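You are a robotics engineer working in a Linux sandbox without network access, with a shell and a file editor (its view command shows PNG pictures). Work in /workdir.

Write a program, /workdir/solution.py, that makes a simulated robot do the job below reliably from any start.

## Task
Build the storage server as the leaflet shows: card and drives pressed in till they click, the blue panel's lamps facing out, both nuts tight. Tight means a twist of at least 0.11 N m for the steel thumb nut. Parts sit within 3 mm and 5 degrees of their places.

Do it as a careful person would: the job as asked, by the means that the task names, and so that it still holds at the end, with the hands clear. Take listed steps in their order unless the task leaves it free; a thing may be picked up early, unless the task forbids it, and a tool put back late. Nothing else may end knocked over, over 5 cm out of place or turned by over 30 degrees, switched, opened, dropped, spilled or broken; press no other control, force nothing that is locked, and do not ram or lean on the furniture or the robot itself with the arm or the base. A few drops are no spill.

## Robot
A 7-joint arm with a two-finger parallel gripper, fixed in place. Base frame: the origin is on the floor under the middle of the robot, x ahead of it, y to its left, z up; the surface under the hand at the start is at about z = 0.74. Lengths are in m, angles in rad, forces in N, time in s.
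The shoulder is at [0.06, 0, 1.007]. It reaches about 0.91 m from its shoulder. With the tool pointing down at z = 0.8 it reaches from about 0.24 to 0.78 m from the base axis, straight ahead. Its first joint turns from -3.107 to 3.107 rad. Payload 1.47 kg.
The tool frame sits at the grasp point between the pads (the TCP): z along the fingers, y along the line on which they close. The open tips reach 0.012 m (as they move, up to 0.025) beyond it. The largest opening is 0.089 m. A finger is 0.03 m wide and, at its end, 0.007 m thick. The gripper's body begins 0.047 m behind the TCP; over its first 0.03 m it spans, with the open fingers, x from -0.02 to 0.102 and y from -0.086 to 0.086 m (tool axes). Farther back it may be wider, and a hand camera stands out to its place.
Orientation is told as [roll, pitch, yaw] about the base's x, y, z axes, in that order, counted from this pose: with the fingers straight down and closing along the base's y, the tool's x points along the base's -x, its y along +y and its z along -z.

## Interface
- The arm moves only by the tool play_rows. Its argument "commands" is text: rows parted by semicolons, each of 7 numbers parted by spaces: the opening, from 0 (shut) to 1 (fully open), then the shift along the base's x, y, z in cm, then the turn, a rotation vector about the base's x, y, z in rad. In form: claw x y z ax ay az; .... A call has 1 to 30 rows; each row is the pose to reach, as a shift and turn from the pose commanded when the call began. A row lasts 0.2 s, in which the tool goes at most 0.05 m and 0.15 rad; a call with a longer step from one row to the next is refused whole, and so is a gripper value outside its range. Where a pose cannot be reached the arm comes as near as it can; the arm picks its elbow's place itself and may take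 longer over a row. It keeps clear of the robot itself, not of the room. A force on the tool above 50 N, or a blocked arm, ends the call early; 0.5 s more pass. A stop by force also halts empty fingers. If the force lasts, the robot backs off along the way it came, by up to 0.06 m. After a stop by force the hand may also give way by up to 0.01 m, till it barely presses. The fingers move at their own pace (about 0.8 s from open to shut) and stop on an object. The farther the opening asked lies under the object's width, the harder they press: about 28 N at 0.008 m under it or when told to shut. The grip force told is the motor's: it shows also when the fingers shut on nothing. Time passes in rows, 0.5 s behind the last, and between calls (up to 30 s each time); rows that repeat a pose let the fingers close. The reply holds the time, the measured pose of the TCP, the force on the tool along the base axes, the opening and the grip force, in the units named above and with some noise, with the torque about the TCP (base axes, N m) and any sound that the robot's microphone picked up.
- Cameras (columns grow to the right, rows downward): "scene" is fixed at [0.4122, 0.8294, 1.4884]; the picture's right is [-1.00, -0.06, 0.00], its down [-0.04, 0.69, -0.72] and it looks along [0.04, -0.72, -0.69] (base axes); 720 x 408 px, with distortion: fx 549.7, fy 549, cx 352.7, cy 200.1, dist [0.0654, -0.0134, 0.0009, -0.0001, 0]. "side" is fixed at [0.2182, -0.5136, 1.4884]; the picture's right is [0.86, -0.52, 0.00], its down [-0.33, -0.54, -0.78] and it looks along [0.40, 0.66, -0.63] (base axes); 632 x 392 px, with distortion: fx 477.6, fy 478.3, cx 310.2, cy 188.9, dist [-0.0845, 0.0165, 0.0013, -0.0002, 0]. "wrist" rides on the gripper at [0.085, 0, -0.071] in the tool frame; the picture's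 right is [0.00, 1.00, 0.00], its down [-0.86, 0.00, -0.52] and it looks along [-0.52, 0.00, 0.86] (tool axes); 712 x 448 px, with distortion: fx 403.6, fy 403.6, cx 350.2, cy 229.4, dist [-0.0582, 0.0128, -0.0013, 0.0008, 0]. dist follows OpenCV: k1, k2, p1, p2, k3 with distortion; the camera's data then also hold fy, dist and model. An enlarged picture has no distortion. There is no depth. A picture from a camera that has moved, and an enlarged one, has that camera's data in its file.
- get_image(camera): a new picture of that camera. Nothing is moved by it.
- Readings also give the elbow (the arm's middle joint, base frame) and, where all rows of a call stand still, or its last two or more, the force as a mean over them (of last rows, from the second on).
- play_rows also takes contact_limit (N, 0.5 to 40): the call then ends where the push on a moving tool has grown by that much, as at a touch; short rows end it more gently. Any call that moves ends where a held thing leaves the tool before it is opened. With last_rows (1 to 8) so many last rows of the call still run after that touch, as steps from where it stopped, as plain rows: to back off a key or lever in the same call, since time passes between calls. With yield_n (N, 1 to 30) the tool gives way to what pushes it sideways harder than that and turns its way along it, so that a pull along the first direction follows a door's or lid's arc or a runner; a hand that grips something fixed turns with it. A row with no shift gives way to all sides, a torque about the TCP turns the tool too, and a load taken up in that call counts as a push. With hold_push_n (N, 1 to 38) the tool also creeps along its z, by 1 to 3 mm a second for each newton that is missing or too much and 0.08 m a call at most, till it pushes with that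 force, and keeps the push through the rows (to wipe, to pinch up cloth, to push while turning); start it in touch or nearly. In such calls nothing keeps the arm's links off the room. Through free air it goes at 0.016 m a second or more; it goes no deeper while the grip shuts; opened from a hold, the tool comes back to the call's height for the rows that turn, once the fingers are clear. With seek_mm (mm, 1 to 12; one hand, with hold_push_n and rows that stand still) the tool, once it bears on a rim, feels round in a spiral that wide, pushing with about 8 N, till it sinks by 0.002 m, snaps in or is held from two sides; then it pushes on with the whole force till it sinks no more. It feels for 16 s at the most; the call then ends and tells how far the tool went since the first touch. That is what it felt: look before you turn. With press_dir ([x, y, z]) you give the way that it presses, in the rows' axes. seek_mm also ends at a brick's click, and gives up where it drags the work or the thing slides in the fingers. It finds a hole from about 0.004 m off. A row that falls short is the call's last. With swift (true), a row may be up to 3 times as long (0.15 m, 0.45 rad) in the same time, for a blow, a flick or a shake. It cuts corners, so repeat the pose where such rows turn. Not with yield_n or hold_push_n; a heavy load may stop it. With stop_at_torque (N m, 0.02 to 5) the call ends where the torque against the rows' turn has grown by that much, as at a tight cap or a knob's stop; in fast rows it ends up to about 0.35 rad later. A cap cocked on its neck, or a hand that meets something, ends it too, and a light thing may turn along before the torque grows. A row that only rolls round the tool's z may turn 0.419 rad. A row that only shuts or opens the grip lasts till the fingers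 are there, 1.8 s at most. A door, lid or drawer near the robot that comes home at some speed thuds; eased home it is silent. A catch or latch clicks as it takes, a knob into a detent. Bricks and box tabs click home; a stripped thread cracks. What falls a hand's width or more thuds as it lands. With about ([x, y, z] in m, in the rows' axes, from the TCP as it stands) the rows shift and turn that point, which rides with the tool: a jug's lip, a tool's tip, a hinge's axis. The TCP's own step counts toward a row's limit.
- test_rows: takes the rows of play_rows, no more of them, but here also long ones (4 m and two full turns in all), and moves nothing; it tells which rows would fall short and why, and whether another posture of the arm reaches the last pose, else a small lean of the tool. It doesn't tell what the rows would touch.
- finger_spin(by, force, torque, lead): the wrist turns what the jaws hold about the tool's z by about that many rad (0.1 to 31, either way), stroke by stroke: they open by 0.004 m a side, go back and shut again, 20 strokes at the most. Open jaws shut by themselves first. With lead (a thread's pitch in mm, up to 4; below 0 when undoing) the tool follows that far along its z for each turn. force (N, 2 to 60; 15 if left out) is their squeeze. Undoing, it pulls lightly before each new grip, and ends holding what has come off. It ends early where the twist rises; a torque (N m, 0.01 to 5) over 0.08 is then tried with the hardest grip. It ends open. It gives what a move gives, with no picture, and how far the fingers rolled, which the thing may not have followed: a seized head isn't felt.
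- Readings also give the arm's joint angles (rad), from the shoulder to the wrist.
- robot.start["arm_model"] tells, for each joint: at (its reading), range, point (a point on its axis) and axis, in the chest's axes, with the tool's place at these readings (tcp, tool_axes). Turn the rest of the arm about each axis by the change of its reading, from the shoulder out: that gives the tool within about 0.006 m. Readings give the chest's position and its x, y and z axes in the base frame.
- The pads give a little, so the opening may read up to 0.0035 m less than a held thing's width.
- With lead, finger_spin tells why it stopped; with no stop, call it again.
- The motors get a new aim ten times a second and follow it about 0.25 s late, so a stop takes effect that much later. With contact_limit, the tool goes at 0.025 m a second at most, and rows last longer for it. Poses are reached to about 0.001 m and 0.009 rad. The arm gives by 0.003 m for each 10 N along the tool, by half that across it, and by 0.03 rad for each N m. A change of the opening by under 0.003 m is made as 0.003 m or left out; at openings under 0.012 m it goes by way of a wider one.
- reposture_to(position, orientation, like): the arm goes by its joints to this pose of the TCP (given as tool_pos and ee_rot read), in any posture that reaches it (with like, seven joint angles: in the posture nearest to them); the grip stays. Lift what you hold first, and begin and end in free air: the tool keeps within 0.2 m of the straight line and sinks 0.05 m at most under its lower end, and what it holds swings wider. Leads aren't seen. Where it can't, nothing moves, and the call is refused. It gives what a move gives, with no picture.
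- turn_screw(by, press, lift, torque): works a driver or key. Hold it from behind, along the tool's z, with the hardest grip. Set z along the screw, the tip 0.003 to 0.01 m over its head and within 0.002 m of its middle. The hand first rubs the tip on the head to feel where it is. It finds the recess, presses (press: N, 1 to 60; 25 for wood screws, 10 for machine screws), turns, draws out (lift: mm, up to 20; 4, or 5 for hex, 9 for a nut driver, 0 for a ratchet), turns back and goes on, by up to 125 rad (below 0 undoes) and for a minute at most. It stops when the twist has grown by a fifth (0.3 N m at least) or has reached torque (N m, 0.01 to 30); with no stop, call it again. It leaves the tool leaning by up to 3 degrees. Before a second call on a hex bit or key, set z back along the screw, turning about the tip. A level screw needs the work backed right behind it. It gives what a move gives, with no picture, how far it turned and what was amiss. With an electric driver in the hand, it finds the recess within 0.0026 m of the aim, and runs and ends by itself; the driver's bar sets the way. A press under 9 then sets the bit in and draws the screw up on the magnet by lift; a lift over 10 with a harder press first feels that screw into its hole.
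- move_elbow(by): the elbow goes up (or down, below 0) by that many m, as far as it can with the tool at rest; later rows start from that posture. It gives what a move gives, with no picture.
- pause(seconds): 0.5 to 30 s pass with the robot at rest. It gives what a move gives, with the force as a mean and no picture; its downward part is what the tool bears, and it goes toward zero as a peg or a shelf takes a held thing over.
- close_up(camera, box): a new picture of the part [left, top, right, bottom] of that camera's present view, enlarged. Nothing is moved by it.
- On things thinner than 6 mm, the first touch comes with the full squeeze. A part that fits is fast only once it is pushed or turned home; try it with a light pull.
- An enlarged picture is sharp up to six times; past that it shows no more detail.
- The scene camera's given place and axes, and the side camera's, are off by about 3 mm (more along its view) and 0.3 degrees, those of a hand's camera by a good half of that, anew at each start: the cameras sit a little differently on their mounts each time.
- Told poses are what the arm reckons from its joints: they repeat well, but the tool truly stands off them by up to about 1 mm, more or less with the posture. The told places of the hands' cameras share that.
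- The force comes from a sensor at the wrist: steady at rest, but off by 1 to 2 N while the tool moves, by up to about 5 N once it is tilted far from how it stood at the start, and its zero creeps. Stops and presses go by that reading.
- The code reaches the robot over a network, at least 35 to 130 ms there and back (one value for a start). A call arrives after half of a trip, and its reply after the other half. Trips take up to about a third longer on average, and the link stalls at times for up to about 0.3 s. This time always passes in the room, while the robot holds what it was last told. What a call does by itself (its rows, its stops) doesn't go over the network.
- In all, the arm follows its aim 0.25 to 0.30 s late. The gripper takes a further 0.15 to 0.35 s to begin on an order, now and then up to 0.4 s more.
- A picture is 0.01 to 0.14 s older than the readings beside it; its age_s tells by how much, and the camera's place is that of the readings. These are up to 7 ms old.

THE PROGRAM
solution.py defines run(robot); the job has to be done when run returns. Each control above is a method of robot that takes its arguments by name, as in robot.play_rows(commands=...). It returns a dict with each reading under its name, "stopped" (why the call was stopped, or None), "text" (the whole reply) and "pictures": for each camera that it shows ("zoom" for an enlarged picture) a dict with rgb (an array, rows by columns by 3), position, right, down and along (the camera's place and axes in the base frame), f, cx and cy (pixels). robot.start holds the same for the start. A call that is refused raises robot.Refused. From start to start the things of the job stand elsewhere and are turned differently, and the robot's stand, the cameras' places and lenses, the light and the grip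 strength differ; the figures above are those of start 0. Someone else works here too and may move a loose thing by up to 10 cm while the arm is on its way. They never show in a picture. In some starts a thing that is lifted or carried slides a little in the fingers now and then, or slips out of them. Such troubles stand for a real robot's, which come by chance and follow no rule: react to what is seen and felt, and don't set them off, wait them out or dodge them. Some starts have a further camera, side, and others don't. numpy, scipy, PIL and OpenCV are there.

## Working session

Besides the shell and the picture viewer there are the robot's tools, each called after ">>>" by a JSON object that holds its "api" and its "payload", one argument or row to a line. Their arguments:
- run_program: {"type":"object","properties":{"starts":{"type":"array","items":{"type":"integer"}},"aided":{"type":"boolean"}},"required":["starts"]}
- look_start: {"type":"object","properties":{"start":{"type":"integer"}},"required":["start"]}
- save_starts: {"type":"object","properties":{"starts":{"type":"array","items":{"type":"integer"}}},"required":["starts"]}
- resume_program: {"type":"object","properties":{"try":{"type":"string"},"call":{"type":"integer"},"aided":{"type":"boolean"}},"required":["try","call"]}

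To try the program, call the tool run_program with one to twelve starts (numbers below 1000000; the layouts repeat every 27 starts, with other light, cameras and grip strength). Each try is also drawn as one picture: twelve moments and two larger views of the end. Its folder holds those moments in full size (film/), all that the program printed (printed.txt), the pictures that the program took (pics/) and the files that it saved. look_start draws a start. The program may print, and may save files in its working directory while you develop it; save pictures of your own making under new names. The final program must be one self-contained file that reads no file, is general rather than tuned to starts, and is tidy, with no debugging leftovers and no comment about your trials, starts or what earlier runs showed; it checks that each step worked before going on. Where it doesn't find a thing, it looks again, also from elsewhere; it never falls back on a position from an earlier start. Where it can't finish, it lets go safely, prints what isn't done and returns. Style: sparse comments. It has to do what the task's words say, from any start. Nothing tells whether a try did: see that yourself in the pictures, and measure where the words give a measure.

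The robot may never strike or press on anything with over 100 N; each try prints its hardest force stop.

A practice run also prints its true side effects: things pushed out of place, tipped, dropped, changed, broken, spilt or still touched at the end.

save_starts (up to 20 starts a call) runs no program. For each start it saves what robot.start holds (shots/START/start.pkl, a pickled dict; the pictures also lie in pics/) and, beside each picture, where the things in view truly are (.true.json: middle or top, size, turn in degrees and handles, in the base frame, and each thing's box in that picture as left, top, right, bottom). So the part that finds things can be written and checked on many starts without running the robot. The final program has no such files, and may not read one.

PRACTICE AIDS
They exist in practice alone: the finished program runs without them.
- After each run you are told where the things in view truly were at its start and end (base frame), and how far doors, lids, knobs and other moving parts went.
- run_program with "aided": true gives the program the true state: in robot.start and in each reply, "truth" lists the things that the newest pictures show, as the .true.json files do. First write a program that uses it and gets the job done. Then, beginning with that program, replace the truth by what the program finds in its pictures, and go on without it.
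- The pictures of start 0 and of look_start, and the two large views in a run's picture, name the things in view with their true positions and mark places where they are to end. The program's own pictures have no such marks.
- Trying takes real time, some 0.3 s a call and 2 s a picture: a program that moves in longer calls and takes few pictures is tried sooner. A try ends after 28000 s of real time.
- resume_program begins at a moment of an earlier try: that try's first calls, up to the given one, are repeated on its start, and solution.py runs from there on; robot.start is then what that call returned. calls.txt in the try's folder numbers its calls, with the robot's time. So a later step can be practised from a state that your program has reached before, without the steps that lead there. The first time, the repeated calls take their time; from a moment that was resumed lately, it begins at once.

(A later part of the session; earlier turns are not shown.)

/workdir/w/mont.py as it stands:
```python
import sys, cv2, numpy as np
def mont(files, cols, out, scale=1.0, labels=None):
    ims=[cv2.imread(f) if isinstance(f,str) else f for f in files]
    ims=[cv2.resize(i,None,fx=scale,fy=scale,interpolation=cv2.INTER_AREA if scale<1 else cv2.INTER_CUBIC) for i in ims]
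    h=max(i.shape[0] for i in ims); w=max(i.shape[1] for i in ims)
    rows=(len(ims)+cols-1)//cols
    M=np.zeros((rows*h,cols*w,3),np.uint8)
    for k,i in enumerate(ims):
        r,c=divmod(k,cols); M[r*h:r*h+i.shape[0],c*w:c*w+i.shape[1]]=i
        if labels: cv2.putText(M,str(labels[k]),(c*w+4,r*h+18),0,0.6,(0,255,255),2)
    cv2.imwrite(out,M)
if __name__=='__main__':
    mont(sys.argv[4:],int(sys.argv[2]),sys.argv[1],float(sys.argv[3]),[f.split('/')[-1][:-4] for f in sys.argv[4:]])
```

View /workdir/w/m1.png

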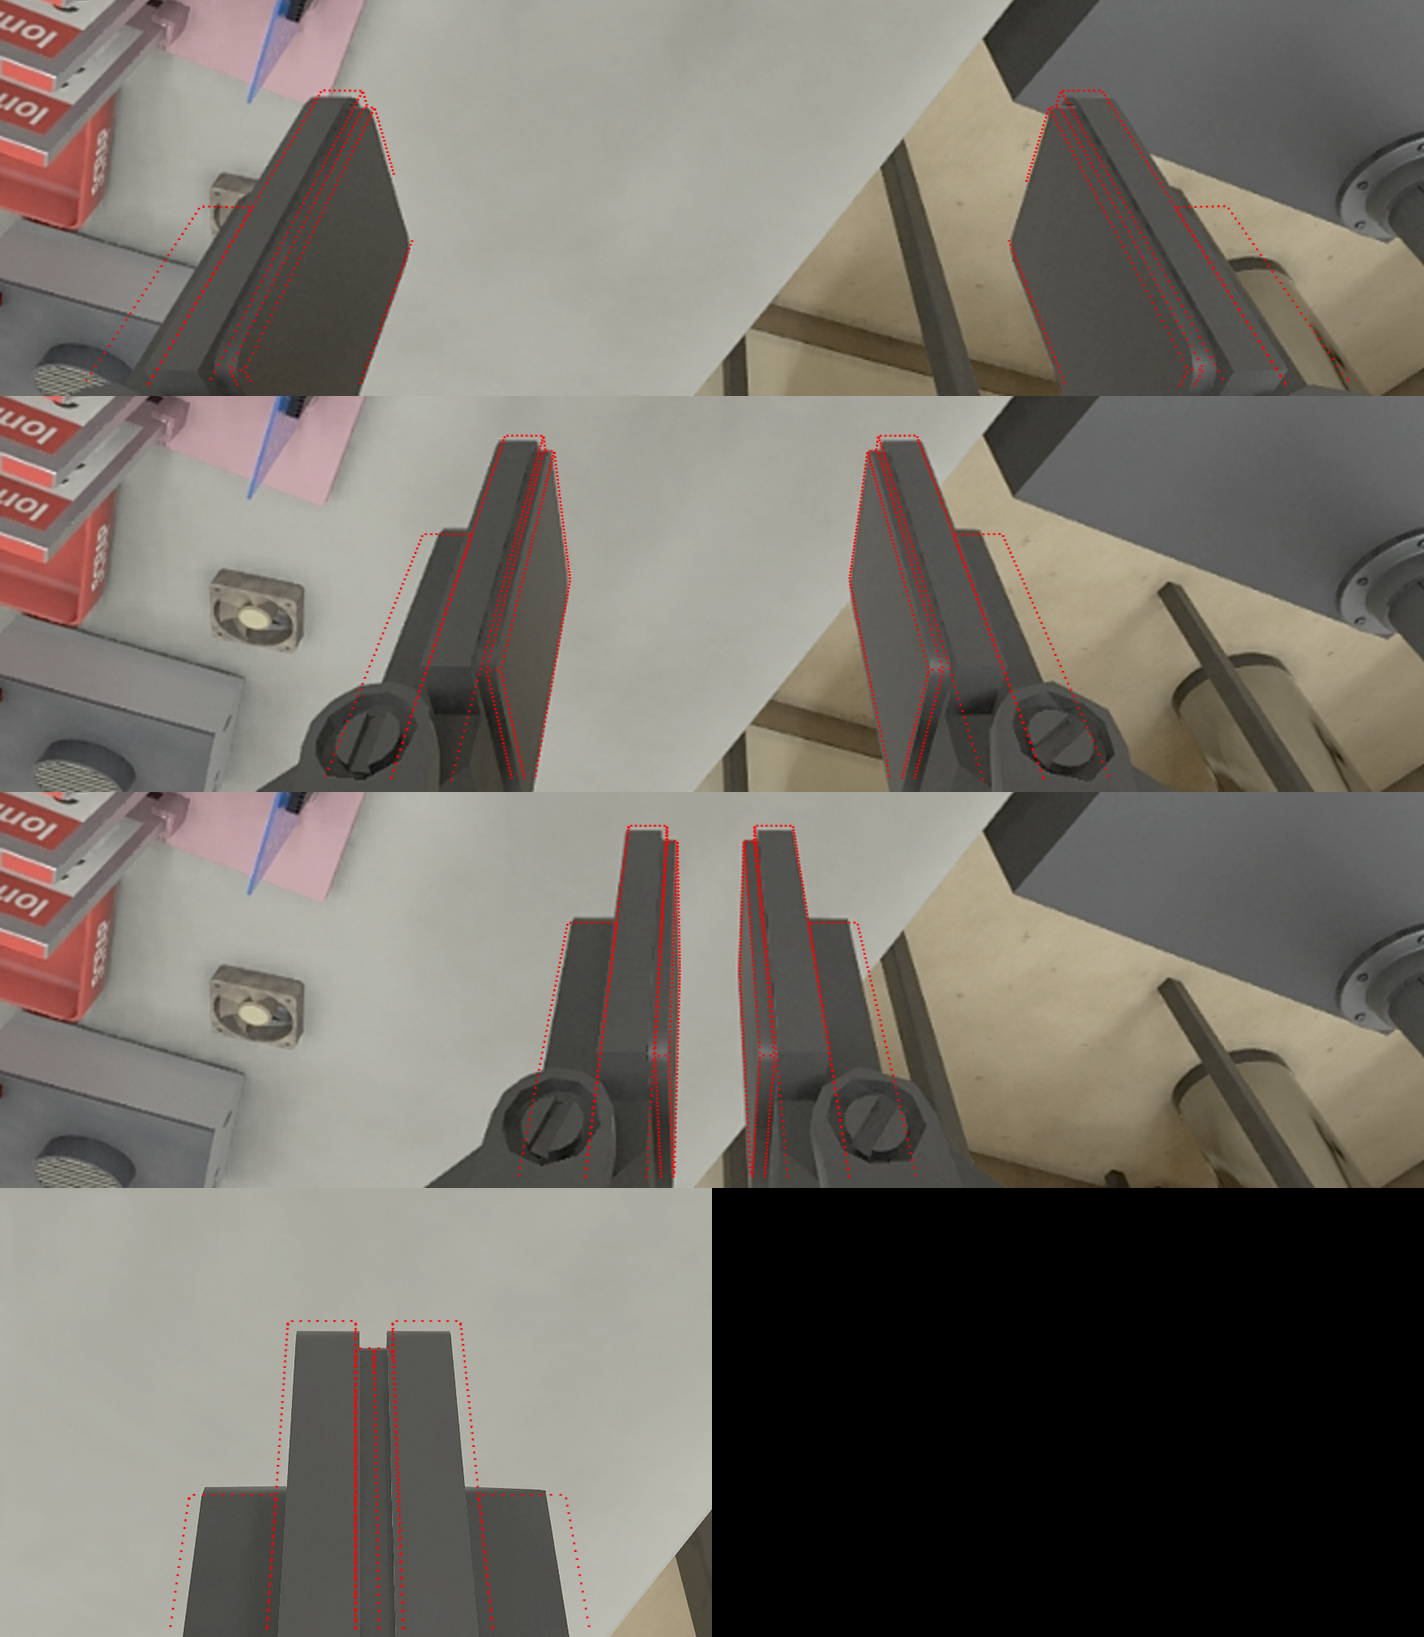

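```bash
cd /workdir; ls; ls w; cat w/base3.py; cat w/exp1.py; cat w/exp2.py
```

```text
pics
runs
shots
solution.py
start0
w
base.py
base2.py
base3.py
cal7.py
exp1.py
exp2.py
ff2.py
ff3.py
ff4.py
fitfing.py
fitframe.py
fitlib.py
fitrack.py
fitsmall.py
fpar.pkl
fpar2.pkl
fpar3.pkl
geo.py
lay.py
m1.png
m2.png
m3.png
mont.py
plan.py
rpar.pkl
spar.pkl
vt.py
import numpy as np, cv2
from scipy.spatial.transform import Rotation as Rot
R0=np.diag([-1.,1,-1]); S=np.array([0.06,0,1.007]); UP=np.array([0,0,1.])
def rz(a): return Rot.from_euler('z',a).as_matrix()
def rv(w): return Rot.from_rotvec(w).as_matrix()
def vec(R): return Rot.from_matrix(R).as_rotvec()
def pose_of(r): return np.array(r['tool_pos'],float), Rot.from_euler('xyz',r['ee_rot']).as_matrix()@R0
def ori(yaw=0,pitch=0,roll=0): return Rot.from_euler('xyz',[roll,pitch,yaw]).as_matrix()@R0
def az(p): return np.arctan2(p[1],p[0]-0.06)
def yaw_of(R): return np.arctan2(-R[0,1],R[1,1])
def slack(p,R):
    w=p-0.247*R[:,2]-S; u=w-R[:,2]*(w@R[:,2]); return 0.645-np.linalg.norm(w-0.076*u/np.linalg.norm(u))
def lean(p,R,L):
    ax=np.cross(rz(az(p))[:,0],UP); tip=p+R[:,2]*L
    for a in np.arange(0,0.8,0.02):
        Q=rv(ax*a)@R; q=tip-Q[:,2]*L
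        if slack(q,Q)>0.004: break
    return q,Q
class Arm:
    def __init__(s,robot):
        s.r=robot; s.take(robot.start); s.p,s.R=s.mp,s.mR; s.g=min(1,robot.start['width']/0.089)
    def take(s,r):
        s.last=r; s.mp,s.mR=pose_of(r); return r
    def play(s,P,**kw):
        for i in range(0,len(P),30):
            Q=P[i:i+30]
            r=s.take(s.r.play_rows(commands=';'.join(' '.join('%.5f'%v for v in (s.g,*((p-s.p)*100),*vec(R@s.R.T))) for p,R in Q),**kw))
            p,R=Q[-1]
            if 'on the row' in r['text']:
                d=p-s.p; f=(s.mp-s.p)@d/max(d@d,1e-12); s.p=s.p+f*d; s.R=rv(vec(R@s.R.T)*np.clip(f,0,1))@s.R; break
            elif kw.get('hold_push_n'): break
            elif r['stopped'] or 'short' in r['text'] or kw.get('yield_n'):
                s.p,s.R=s.mp,s.mR; s.say('RESYNC'); break
            s.p,s.R=p,R
        return r
    def go(s,p,R=None,g=None,step=0.04,hold=0,**kw):
        p=np.array(p,float); R=s.R if R is None else R; s.g=s.g if g is None else g; w=vec(R@s.R.T)
        n=max(1,int(np.ceil(max(np.linalg.norm(p-s.p)/step,np.linalg.norm(w)/0.14))))
        return s.play([(s.p+(p-s.p)*k/n,rv(w*k/n)@s.R) for k in list(range(1,n+1))+[n]*hold],**kw)
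    def rel(s,d=(0,0,0),**kw): return s.go(s.p+d,**kw)
    def travel(s,p,yaw,z,L=0.0):
        p0=s.p+(s.R[:,2]+UP)*L; y0=yaw_of(s.R); p=np.array(p,float)
        a0=(y0-az(p0))%(2*np.pi)+az(p0); a1=(yaw-az(p))%(2*np.pi)+az(p)
        W=[(p0,a0),(np.r_[p0[:2],max(z,p0[2])],a0),(np.r_[p[:2],max(z,p[2])],a1),(p,a1)]; P=[]
        for (u,a),(v,b) in zip(W,W[1:]):
            n=int(np.ceil(max(np.linalg.norm(v-u)/0.025,abs(b-a)/0.11)))
            if n: P+=[lean(u+(v-u)*k/n,ori(a+(b-a)*k/n),L) for k in list(range(1,n+1))+[n]]
        s.play(P)
        if abs(s.last['joint angles'][2])>0.3:
            s.say('elbow'); s.take(s.r.move_elbow(by=0.3)); s.say('elbow done')
    def home(s,p,yaw):
        j7=np.pi-(yaw-az(p))%(2*np.pi)
        s.p,s.R=np.array(p,float),ori(yaw)
        return s.take(s.r.reposture_to(position=list(p),orientation=[0,0,yaw],like=[az(p),0,0,1.8,0,1.5,j7]))
    def say(s,tag=''):
        r=s.last; print(tag,r['clock'],r['tool_pos'],'e',np.round((s.mp-s.p)*1000,1),np.round(vec(s.mR@s.R.T)*1000),'F',r['force'],r['moment'],'w',r['width'],r['grasp_force'],'q',np.round(r['joint angles'],2)[[2,3,6]],[l[:150] for l in r['text'].split('\n') if l.split(':')[0] not in ('mean force','clock','tool_pos','ee_rot','force','moment','width','grasp_force','joint angles','elbow','chest position','chest axes',"joints allow a turn about the tool's z of")])
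def Tf(x,y,yaw): return [np.array([x,y,740.])/1000, np.radians(yaw)]
def at(T,x,y,z): return T[0]+rz(T[1])@np.array([x,y,z])/1000
A=Tf(618.87,270.45,-93.46); B=Tf(718.37,-163.18,-89.86); F=Tf(551.8,48.8,6.25)
TIP=25
def G(w): return float(np.clip(w/89,0,1))
def far(yaw,p): return abs((yaw-az(p))%(2*np.pi)-np.pi)
def place(a,robot,name,src,sx,sy,h,th,turn,dx,dy,seat,mouth,depth=12,press=6,off=0,side=None,extra=0,base=8,early=0):
    c=[(max(far(src[1]+turn+k,at(src,sx,sy,0)),far(F[1]+turn+extra+k,at(F,dx,dy,0))),k) for k in (0,np.pi)]; k=min(c)[1] if side is None else side
    p=at(src,sx,sy,base+h-depth+TIP)+rz(src[1]+turn)@[off/1000,0,0]; L=(h-depth+TIP)/1000
    a.g=G(th+14); a.travel(p+[0,0,0.025],src[1]+turn+k,0.92); a.go(p,ori(src[1]+turn+k),contact_limit=8)
    a.rel(g=0,hold=2); a.say(name+' grip')
    a.rel([0,0,0.02],step=0.01); a.say('lift')
    F2=F[1]+turn+k+extra
    q=at(F,dx,dy,mouth+4+h-depth+TIP)+rz(F[1]+turn+extra)@[off/1000,0,0]
    a.travel(q+[0,0,0.01],F2,0.74+0.15+L,L); a.go(q,ori(F2),hold=2); a.say('hover')
    robot.get_image(camera='wrist')
    a.rel([0,0,-(mouth+4-seat+(-early if early else 4))/1000],step=0.005,contact_limit=5); a.say('down'); print('  bottom z',a.mp[2]*1000-740-TIP+depth-h)
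    pass
    if press>6:
        for f in (15,22,28,34):
            a.rel(hold=9,hold_push_n=f); a.say('press %d'%f); print('  bottom z',a.mp[2]*1000-740-TIP+depth-h)
            if 'heard' in a.last['text']: break
        a.rel(hold=9,hold_push_n=2); a.say('relax')
    a.rel(g=G(max(th+5,12.5)),hold=2); a.say('open'); a.rel([0,0,0.03],step=0.02); a.say('up'); a.p[2]=a.mp[2]
    robot.get_image(camera='wrist')
def drag(a,robot,T,x,y,top,th,turn,d,depth,k=0):
    p=at(T,x,y,top-depth+TIP); a.g=G(th+12); a.travel(at(T,x,y,top+10+TIP),T[1]+turn+k,0.92); a.go(p,ori(T[1]+turn+k),contact_limit=8); a.say('drag at')
    a.rel(g=0,hold=2); a.say('grip'); D=rz(T[1])@np.array([*d,0])/1000
    for i in range(3): a.rel(D/3,step=0.004); pass
    a.rel(-D/np.linalg.norm(D)*0.0005,hold=3); a.say('ease'); T[0]=T[0]+D
    robot.get_image(camera='wrist')
    a.rel(g=G(th+12),hold=2); a.rel([0,0,(depth+10)/1000],step=0.02); a.say('up'); robot.get_image(camera='wrist')
def run(robot):
    a=Arm(robot); a.home([0.5,0.05,1.05],np.pi/2)
    drag(a,robot,A,22,-12,108,9.5,np.pi/2,(0,-60),30,np.pi)
    A[0]+=rz(A[1])@[0,0.001,0]
    place(a,robot,'fan',A,-47.1,88,80,15,0,0,47,12,42,14)
    place(a,robot,'screen',A,47,88,96,3,0,0,66,12,57)
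    place(a,robot,'card',A,0,-103.5,58,1.6,0,0,-60,14,22.5,10,press=20)
    for i,x in enumerate((66,22,-22,-66)):
        place(a,robot,'drive',A,x,-12.1,100,9.5,np.pi/2,36-24*i,-6,16,52,14,press=20)
    C=Tf(342.82,107.23,32.68); place(a,robot,'comb',C,0,0,15,22,0,0,-6,109,117,6,base=0)
    drag(a,robot,B,0,-55.5,119,3,0,(0,-30),25)
    B[0]+=rz(B[1])@[0,0.001,0]
    place(a,robot,'front',B,0,-55.5,111,3,0,0,-78,12,125,20)
    place(a,robot,'vented',B,0,-18.5,111,3,0,0,78,12,125,13)
    place(a,robot,'side',B,0,18.5,111,3,0,-60,0,12,125,20,extra=np.pi/2,off=27)
    place(a,robot,'side',B,0,55.5,111,3,0,60,0,12,125,20,extra=np.pi/2,off=27)
    place(a,robot,'lid',Tf(526.57,-173.17,0.5),0,0,28,14,np.pi/2,0,0,124,136,18,base=0)
    robot.get_image(camera='wrist'); robot.get_image(camera='scene')
def Tf(x,y,yaw): return [np.array([x,y,740.])/1000, np.radians(yaw)]
def at(T,x,y,z): return T[0]+rz(T[1])@np.array([x,y,z])/1000
F=Tf(551.6,48.8,6.25); TIP=25
def G(w): return float(np.clip(w/89,0,1))
def run(robot):
    a=Arm(robot); a.rel([0,0,0.05]); a.home([0.45,0.05,0.97],np.pi)
    for n,s in (((415.5,0.66),1),((418.34,-140.24),-1)):
        p=np.array([*n,740+14-10+TIP])/1000; a.g=G(32); a.travel(p+[0,0,0.02],np.pi,0.96); a.go(p,contact_limit=8); robot.get_image(camera='wrist')
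        a.rel(g=0,hold=2); a.say('grip'); a.rel([0,0,0.02]); robot.close_up(camera='wrist',box=[250,210,450,336])
        q=at(F,60*s,78*s,135+3+4+TIP); a.travel(q+[0,0,0.01],np.pi,0.96); a.go(q,hold=2); a.say('hover'); robot.get_image(camera='wrist')
        a.rel([0,0,-0.012],step=0.002,contact_limit=3); a.say('down'); print('  bottom',a.mp[2]*1000-740-TIP-4)
        for i in range(5):
            r=a.take(robot.finger_spin(by=25,lead=0.8,torque=0.18)); a.say('spin'); print('  bottom',a.mp[2]*1000-740-TIP-4); print([l for l in r['text'].split('\n')][-3:], [k for k in r])
            robot.close_up(camera='wrist',box=[200,180,500,369])
            if 'torque' in r['text'] or 'twist' in r['text']: break
        a.p,a.R=a.mp,a.mR; a.rel([0,0,0.03]); robot.get_image(camera='wrist')
```

```bash
cd /workdir; cat w/vt.py w/geo.py w/fitlib.py w/fitframe.py
```

```text
import sys,glob,json,numpy as np,cv2
sys.path.insert(0,'/workdir/w')
from base import *
from mont import mont
def load(f):
    d=json.load(open(f[:-4]+'.json'))
    for k in ('position','right','down','along'): d[k]=np.array(d[k])
    d['rgb']=cv2.imread(f)[:,:,::-1].copy(); d['name']=f.split('/')[-1][:-4]
    return d
def pics(run,kinds=('wrist','zoom')):
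    return {int(f.split('/')[-1].split('_')[0]):load(f) for f in sorted(glob.glob(f'/workdir/runs/{run}*/pics/*.png')) if f[:-4].split('_')[-1] in kinds}
def ortho(pic,o,ex,ey,xr,yr,res,grid=5,gain=1.0,lab=True):
    xs=np.arange(xr[0],xr[1],res); ys=np.arange(yr[1],yr[0],-res)
    X,Y=np.meshgrid(xs,ys); P=np.array(o)+X[...,None]*np.array(ex)/1000+Y[...,None]*np.array(ey)/1000
    uv=proj(pic,P).astype(np.float32)
    im=cv2.remap(pic['rgb'][:,:,::-1],uv[...,0],uv[...,1],cv2.INTER_CUBIC)
    if gain!=1: im=(255*(im/255.)**(1/gain)).astype(np.uint8)
    if grid:
        o2=im.copy()
        for x in np.arange(np.ceil(xr[0]/grid)*grid,xr[1],grid):
            c=int(round((x-xr[0])/res)); cv2.line(o2,(c,0),(c,im.shape[0]),(0,255,255),1)
            if lab: cv2.putText(im,'%g'%x,(c+1,im.shape[0]-3),0,0.35,(0,0,255),1); cv2.putText(o2,'%g'%x,(c+1,im.shape[0]-3),0,0.35,(0,0,255),1)
        for y in np.arange(np.ceil(yr[0]/grid)*grid,yr[1],grid):
            c=int(round((yr[1]-y)/res)); cv2.line(o2,(0,c),(im.shape[1],c),(0,255,255),1)
            if lab: cv2.putText(im,'%g'%y,(1,c-2),0,0.35,(0,0,255),1); cv2.putText(o2,'%g'%y,(1,c-2),0,0.35,(0,0,255),1)
        im=cv2.addWeighted(im,0.75,o2,0.25,0)
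    return im
def ray(pic,uv):
    uv=np.asarray(uv,float); x=(uv[...,0]-pic['cx'])/pic['f']; y=(uv[...,1]-pic['cy'])/pic.get('fy',pic['f'])
    if 'dist' in pic:
        k1,k2,p1,p2,k3=pic['dist']; x0,y0=x.copy(),y.copy()
        for _ in range(8):
            r2=x*x+y*y; s=1+k1*r2+k2*r2*r2
            x,y=(x0-2*p1*x*y-p2*(r2+2*x*x))/s,(y0-p1*(r2+2*y*y)-2*p2*x*y)/s
    d=x[...,None]*pic['right']+y[...,None]*pic['down']+pic['along']
    return d/np.linalg.norm(d,axis=-1,keepdims=True)
def fix(p,x):
    x=np.asarray(x,float)
    q=dict(p); R=np.c_[p['right'],p['down'],p['along']]; U,_,V=np.linalg.svd(R); R=U@V
    q['position']=p['position']+R@x[:3]/1000; R=R@Rot.from_rotvec(x[3:6]/1000).as_matrix()
    q['right'],q['down'],q['along']=R.T; return q
def hit(p,uv,z):
    d=ray(p,uv); return p['position']+d*((z-p['position'][2])/d[...,2])[...,None]
import numpy as np, cv2
from scipy.spatial.transform import Rotation as Rot
from vt import proj, ray, fix

def block(x0,x1,y0,y1,z0,z1,c=0,h=None):
    x0,x1=sorted((x0,x1)); y0,y1=sorted((y0,y1)); h=c if h is None else h
    ring=lambda i,z:[(x0+i,y0+i,z),(x1-i,y0+i,z),(x1-i,y1-i,z),(x0+i,y1-i,z)]
    return loft([ring(0,z0),ring(0,z1-h),ring(c,z1)] if c else [ring(0,z0),ring(0,z1)])
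def loft(rings,ribs=True):
    V=np.array(rings,float)/1000; W=np.roll(V,-1,1)
    e=[np.stack([V,W],2).reshape(-1,2,3)]
    if ribs: e.append(np.stack([V[:-1],V[1:]],2).reshape(-1,2,3))
    n=np.cross(W[:-1]-V[:-1],V[1:]-V[:-1]).reshape(-1,3); n/=np.linalg.norm(n,axis=1,keepdims=True)
    pl=np.r_[np.c_[n,(n*V[:-1].reshape(-1,3)).sum(1)],[[0,0,-1,-V[0,0,2]],[0,0,1,V[-1,0,2]]]]
    return np.concatenate(e),pl
def line(pts,closed=True):
    V=np.array(pts,float)/1000; e=np.stack([V,np.roll(V,-1,0)],1)
    return (e if closed else e[:-1]),None
def circ(x,y,z,r,n=16):
    return [(x+r*np.cos(a),y+r*np.sin(a),z) for a in np.arange(n)*2*np.pi/n]
def hidden(planes,P,C):
    out=np.zeros(len(P),bool); D=C-P
    for pl in planes:
        num=pl[:,3]-5e-5-P@pl[:,:3].T; den=D@pl[:,:3].T
        with np.errstate(divide='ignore',invalid='ignore'): t=num/den
        lo=np.where(den<0,t,0).max(1); hi=np.where(den>=0,t,1).min(1)
        out|=np.maximum(lo,0)<hi
    return out
def lift(pic):
    if 'lift' not in pic: pic['lift']=cv2.GaussianBlur(np.sqrt(pic['rgb'].astype(np.float32)+4)*16,(0,0),0.7)
    return pic['lift']
def profile(pic,uv,n,R):
    s=np.arange(-R-1,R+1.01,0.5); t=n[:,::-1]*[1,-1]; img=lift(pic); acc=0
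    for k in (-2,-1,0,1,2):
        q=(uv[:,None]+n[:,None]*s[None,:,None]+k*t[:,None]).astype(np.float32)
        acc=acc+cv2.remap(img,q[...,0],q[...,1],cv2.INTER_LINEAR,borderMode=cv2.BORDER_REPLICATE)/5
    return s[1:-1],np.linalg.norm(acc[:,2:]-acc[:,:-2],axis=2)/np.sqrt(3)
def find(pic,uv,n,R,floor=1.2):
    s,g=profile(pic,uv,n,R)
    peak=(g[:,1:-1]>=g[:,:-2])&(g[:,1:-1]>g[:,2:])&(g[:,1:-1]>floor)
    sc=peak*g[:,1:-1]/(g[:,1:-1]+4)*np.exp(-0.5*(s[1:-1]/(0.6*R))**2)
    k=sc.argmax(1)+1; i=np.arange(len(uv)); a,b,c=g[i,k-1],g[i,k],g[i,k+1]
    return s[k]+0.25*(a-c)/np.minimum(a-2*b+c,-1e-6)*(sc.max(1)>0), (sc.max(1)>0)*b/(b+4)
def samples(solids,step):
    E=np.concatenate([s[0] for s in solids]); L=np.linalg.norm(E[:,1]-E[:,0],axis=1)
    m=np.maximum(np.round(L/step),1).astype(int)*(L>0.0008)
    idx=np.repeat(np.arange(len(E)),m); f=np.concatenate([(np.arange(k)+.5)/k for k in m if k])
    return idx,f
def points(solids,idx,f):
    E=np.concatenate([s[0] for s in solids]); d=E[idx,1]-E[idx,0]
    return E[idx,0]+d*f[:,None], d/np.linalg.norm(d,axis=1,keepdims=True)
def T(x,y,z,yaw,rx=0,ry=0):
    return Rot.from_euler('xyz',[rx,ry,yaw]).as_matrix(),np.array([x,y,z],float)
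def view(pic,solids,pose,P,D,occ=()):
    R,t=pose; W=P@R.T+t; uv=proj(pic,W); tg=proj(pic,W+D@R.T*1e-3)-uv; l=np.linalg.norm(tg,axis=1)
    ok=(uv[:,0]>5)&(uv[:,0]<706)&(uv[:,1]>5)&(uv[:,1]<442)&((W-pic['position'])@pic['along']>0.02)&(l>0.25*l.max())
    k=np.nonzero(ok)[0]
    k=k[~hidden([s[1] for s in solids if s[1] is not None],P[k],(pic['position']-t)@R)]
    for so,(R2,t2) in occ:
        k=k[~hidden([s[1] for s in so if s[1] is not None],(W[k]-t2)@R2,(pic['position']-t2)@R2)]
    return k,uv[k],(tg/np.maximum(l,1e-9)[:,None])[k][:,::-1]*[1,-1]
def draw(pic,solids,pose,occ=(),scale=1.4,im=None):
    idx,f=samples(solids,0.0007); P,D=points(solids,idx,f); k,uv,n=view(pic,solids,pose,P,D,occ)
    if im is None: im=cv2.resize((255*(pic['rgb'][:,:,::-1]/255.)**0.6).astype(np.uint8),None,fx=scale,fy=scale,interpolation=cv2.INTER_CUBIC)
    for u,v in (uv+.5)*scale-.5: cv2.circle(im,(int(u*8),int(v*8)),4,(0,0,255),-1,cv2.LINE_AA,3)
    return im
from geo import *
from vt import *
def joint(build,par,free,P,ids,Rr,step=0.003,iters=3,prior=None,verbose=True,occ=None):
    """build(par)->list of (solids,pose); par has m0..m5 mount"""
    for it in range(iters):
        objs=build(par); S=[samples(o[0],step) for o in objs]; M=[]
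        mount=lambda p:[p['m%d'%i] for i in range(6)]
        for i in ids:
            pic=fix(P[i],mount(par)); pic['lift']=lift(P[i])
            for j,(so,pose) in enumerate(objs):
                Q,D=points(so,*S[j]); k,uv,n=view(pic,so,pose,Q,D,[o for jj,o in enumerate(objs) if jj!=j])
                if len(k)<3: continue
                d,w=find(pic,uv,n,Rr if np.isscalar(Rr) else Rr(pic)); g=w>0
                M.append((i,j,k[g],uv[g]+n[g]*d[g,None],n[g],w[g]))
        def res(p):
            objs=build(p); W=[points(o[0],*S[j])[0]@o[1][0].T+o[1][1] for j,o in enumerate(objs)]
            C={i:fix(P[i],mount(p)) for i in ids}
            return np.concatenate([((proj(C[i],W[j][k])-uv)*n).sum(1) for i,j,k,uv,n,w in M])
        w0=np.concatenate([m[5] for m in M]); r=res(par); J=[]
        for f in free:
            q=dict(par); q[f]+=0.01; J.append((res(q)-r)/0.01)
        J=np.array(J).T; dx=np.zeros(len(free))
        for k in range(8):
            e=r+J@dx; sc=max(0.4,1.0*np.median(abs(e))); w=w0/(1+(e/sc)**2)
            H=J.T@(J*w[:,None])+np.eye(len(free))*0.5; dx=-np.linalg.solve(H,J.T@(w*r))
        for f,d in zip(free,dx): par[f]+=d
    if verbose: print('n',len(r),'med',round(np.median(abs(e)),2),{f:round(float(par[f]),2) for f in free})
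    return par
def show(build,par,P,ids,out,cols=2,scale=1.4):
    ims=[]
    for i in ids:
        pic=fix(P[i],[par['m%d'%k] for k in range(6)]); im=None; objs=build(par)
        for j,(so,pose) in enumerate(objs): im=draw(pic,so,pose,[o for jj,o in enumerate(objs) if jj!=j],scale,im)
        ims.append(im)
    mont(ims,cols,out,1,ids)
from fitlib import *
import types,pickle
par=dict(m0=-1.74,m1=1.14,m2=-0.5,m3=0,m4=0,m5=-6.4,x=552,y=48.3,z=740,yaw=6.1,
 bx=67,by=85,bz=10,px=62,py=80,core=5,pz=121,fin=5.5,gr=2.1,c=0.9,h=2.2,stud=135,
 pitch=24.7,fl=4.8,flz=14,cw=1.5,cy0=-34.5,cy1=2.2,cz=18,dy=-5.5,dl=35.5,dw=5.3,wall=3,dz=42,dd=4.5,gc=0.8,gh=1.5,
 fy=48,fw=8,fx=40.5,fd=4.5,fz=40,sy=66.5,sw=2,sx=40.5,sd=4.5,sz=52,
 ky=-60.5,kx0=-23.5,kx1=23.5,kw=4,kz=20,ki=2,kj=2,pcx=53.5,pc0=-67,pc1=44)
def frame(p):
    p=types.SimpleNamespace(**p); S=[block(-p.bx,p.bx,-p.by,p.by,0,p.bz,0.6)]
    def U(cx,cy,half,gap,deep,top,along_x):
        for s in (-1,1):
            for a0,a1,b0,b1 in ((half,half+p.wall,-gap-p.wall,gap+p.wall),(half-deep,half+1.8,gap,gap+p.wall),(half-deep,half+1.8,-gap-p.wall,-gap)):
                S.append(block(cx+s*a0,cx+s*a1,cy+b0,cy+b1,p.bz,top,p.gc,p.gh) if along_x else block(cx+b0,cx+b1,cy+s*a0,cy+s*a1,p.bz,top,p.gc,p.gh))
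    for sx in (-1,1):
        for sy in (-1,1):
            X,Y=sx*p.px,sy*p.py
            S.append(block(X-p.core,X+p.core,Y-p.core,Y+p.core,p.bz,p.pz,p.c,p.h))
            for s in (-1,1):
                S.append(block(X+s*p.gr,X+s*p.core,Y-sy*(p.core-1),Y-sy*(p.core+p.fin),p.bz,p.pz,p.c,p.h))
                S.append(block(X-sx*(p.core-1),X-sx*(p.core+p.fin),Y+s*p.gr,Y+s*p.core,p.bz,p.pz,p.c,p.h))
            if sx==sy:
                S.append((line(circ(X,Y,p.stud,1.55,8))[0],block(X-2.3,X+2.3,Y-2.3,Y+2.3,p.pz,p.stud-0.5)[1]))
    for k in range(4):
        X=(k-1.5)*p.pitch
        S.append(block(X-p.fl,X+p.fl,p.dy-p.dl,p.dy+p.dl,p.bz,p.flz)); S.append(block(X-p.cw,X+p.cw,p.cy0,p.cy1,p.flz,p.cz,0.3,0.8))
        U(X,p.dy,p.dl,p.dw,p.dd,p.dz,False)
    U(0,p.fy,p.fx,p.fw,p.fd,p.fz,True); U(0,p.sy,p.sx,p.sw,p.sd,p.sz,True)
    S.append(block(p.kx0,p.kx1,p.ky-p.kw,p.ky+p.kw,p.bz,p.kz))
    S.append(line([(p.kx0+p.ki,p.ky-p.kj,p.kz),(p.kx1-p.ki,p.ky-p.kj,p.kz),(p.kx1-p.ki,p.ky+p.kj,p.kz),(p.kx0+p.ki,p.ky+p.kj,p.kz)]))
    S.append(line([(-p.pcx,p.pc0,p.bz+.1),(p.pcx,p.pc0,p.bz+.1),(p.pcx,p.pc1,p.bz+.1),(-p.pcx,p.pc1,p.bz+.1)]))
    return [(S,T(p.x/1000,p.y/1000,p.z/1000,np.radians(p.yaw)))]
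P=pics('007'); P.pop(0)
if __name__=='__main__':
    W=[i for i in P if 'dist' in P[i]]; Z=[i for i in P if i not in W and P[i]['f']<1500]
    base=['m%d'%i for i in range(6)]+['x','y','z','yaw']
    joint(frame,par,base,P,W,4,iters=4); joint(frame,par,base+['pz','bz'],P,W,2.5)
    show(frame,par,P,[11,22,8,21],'m1.png'); pickle.dump(par,open('fpar.pkl','wb'))
```

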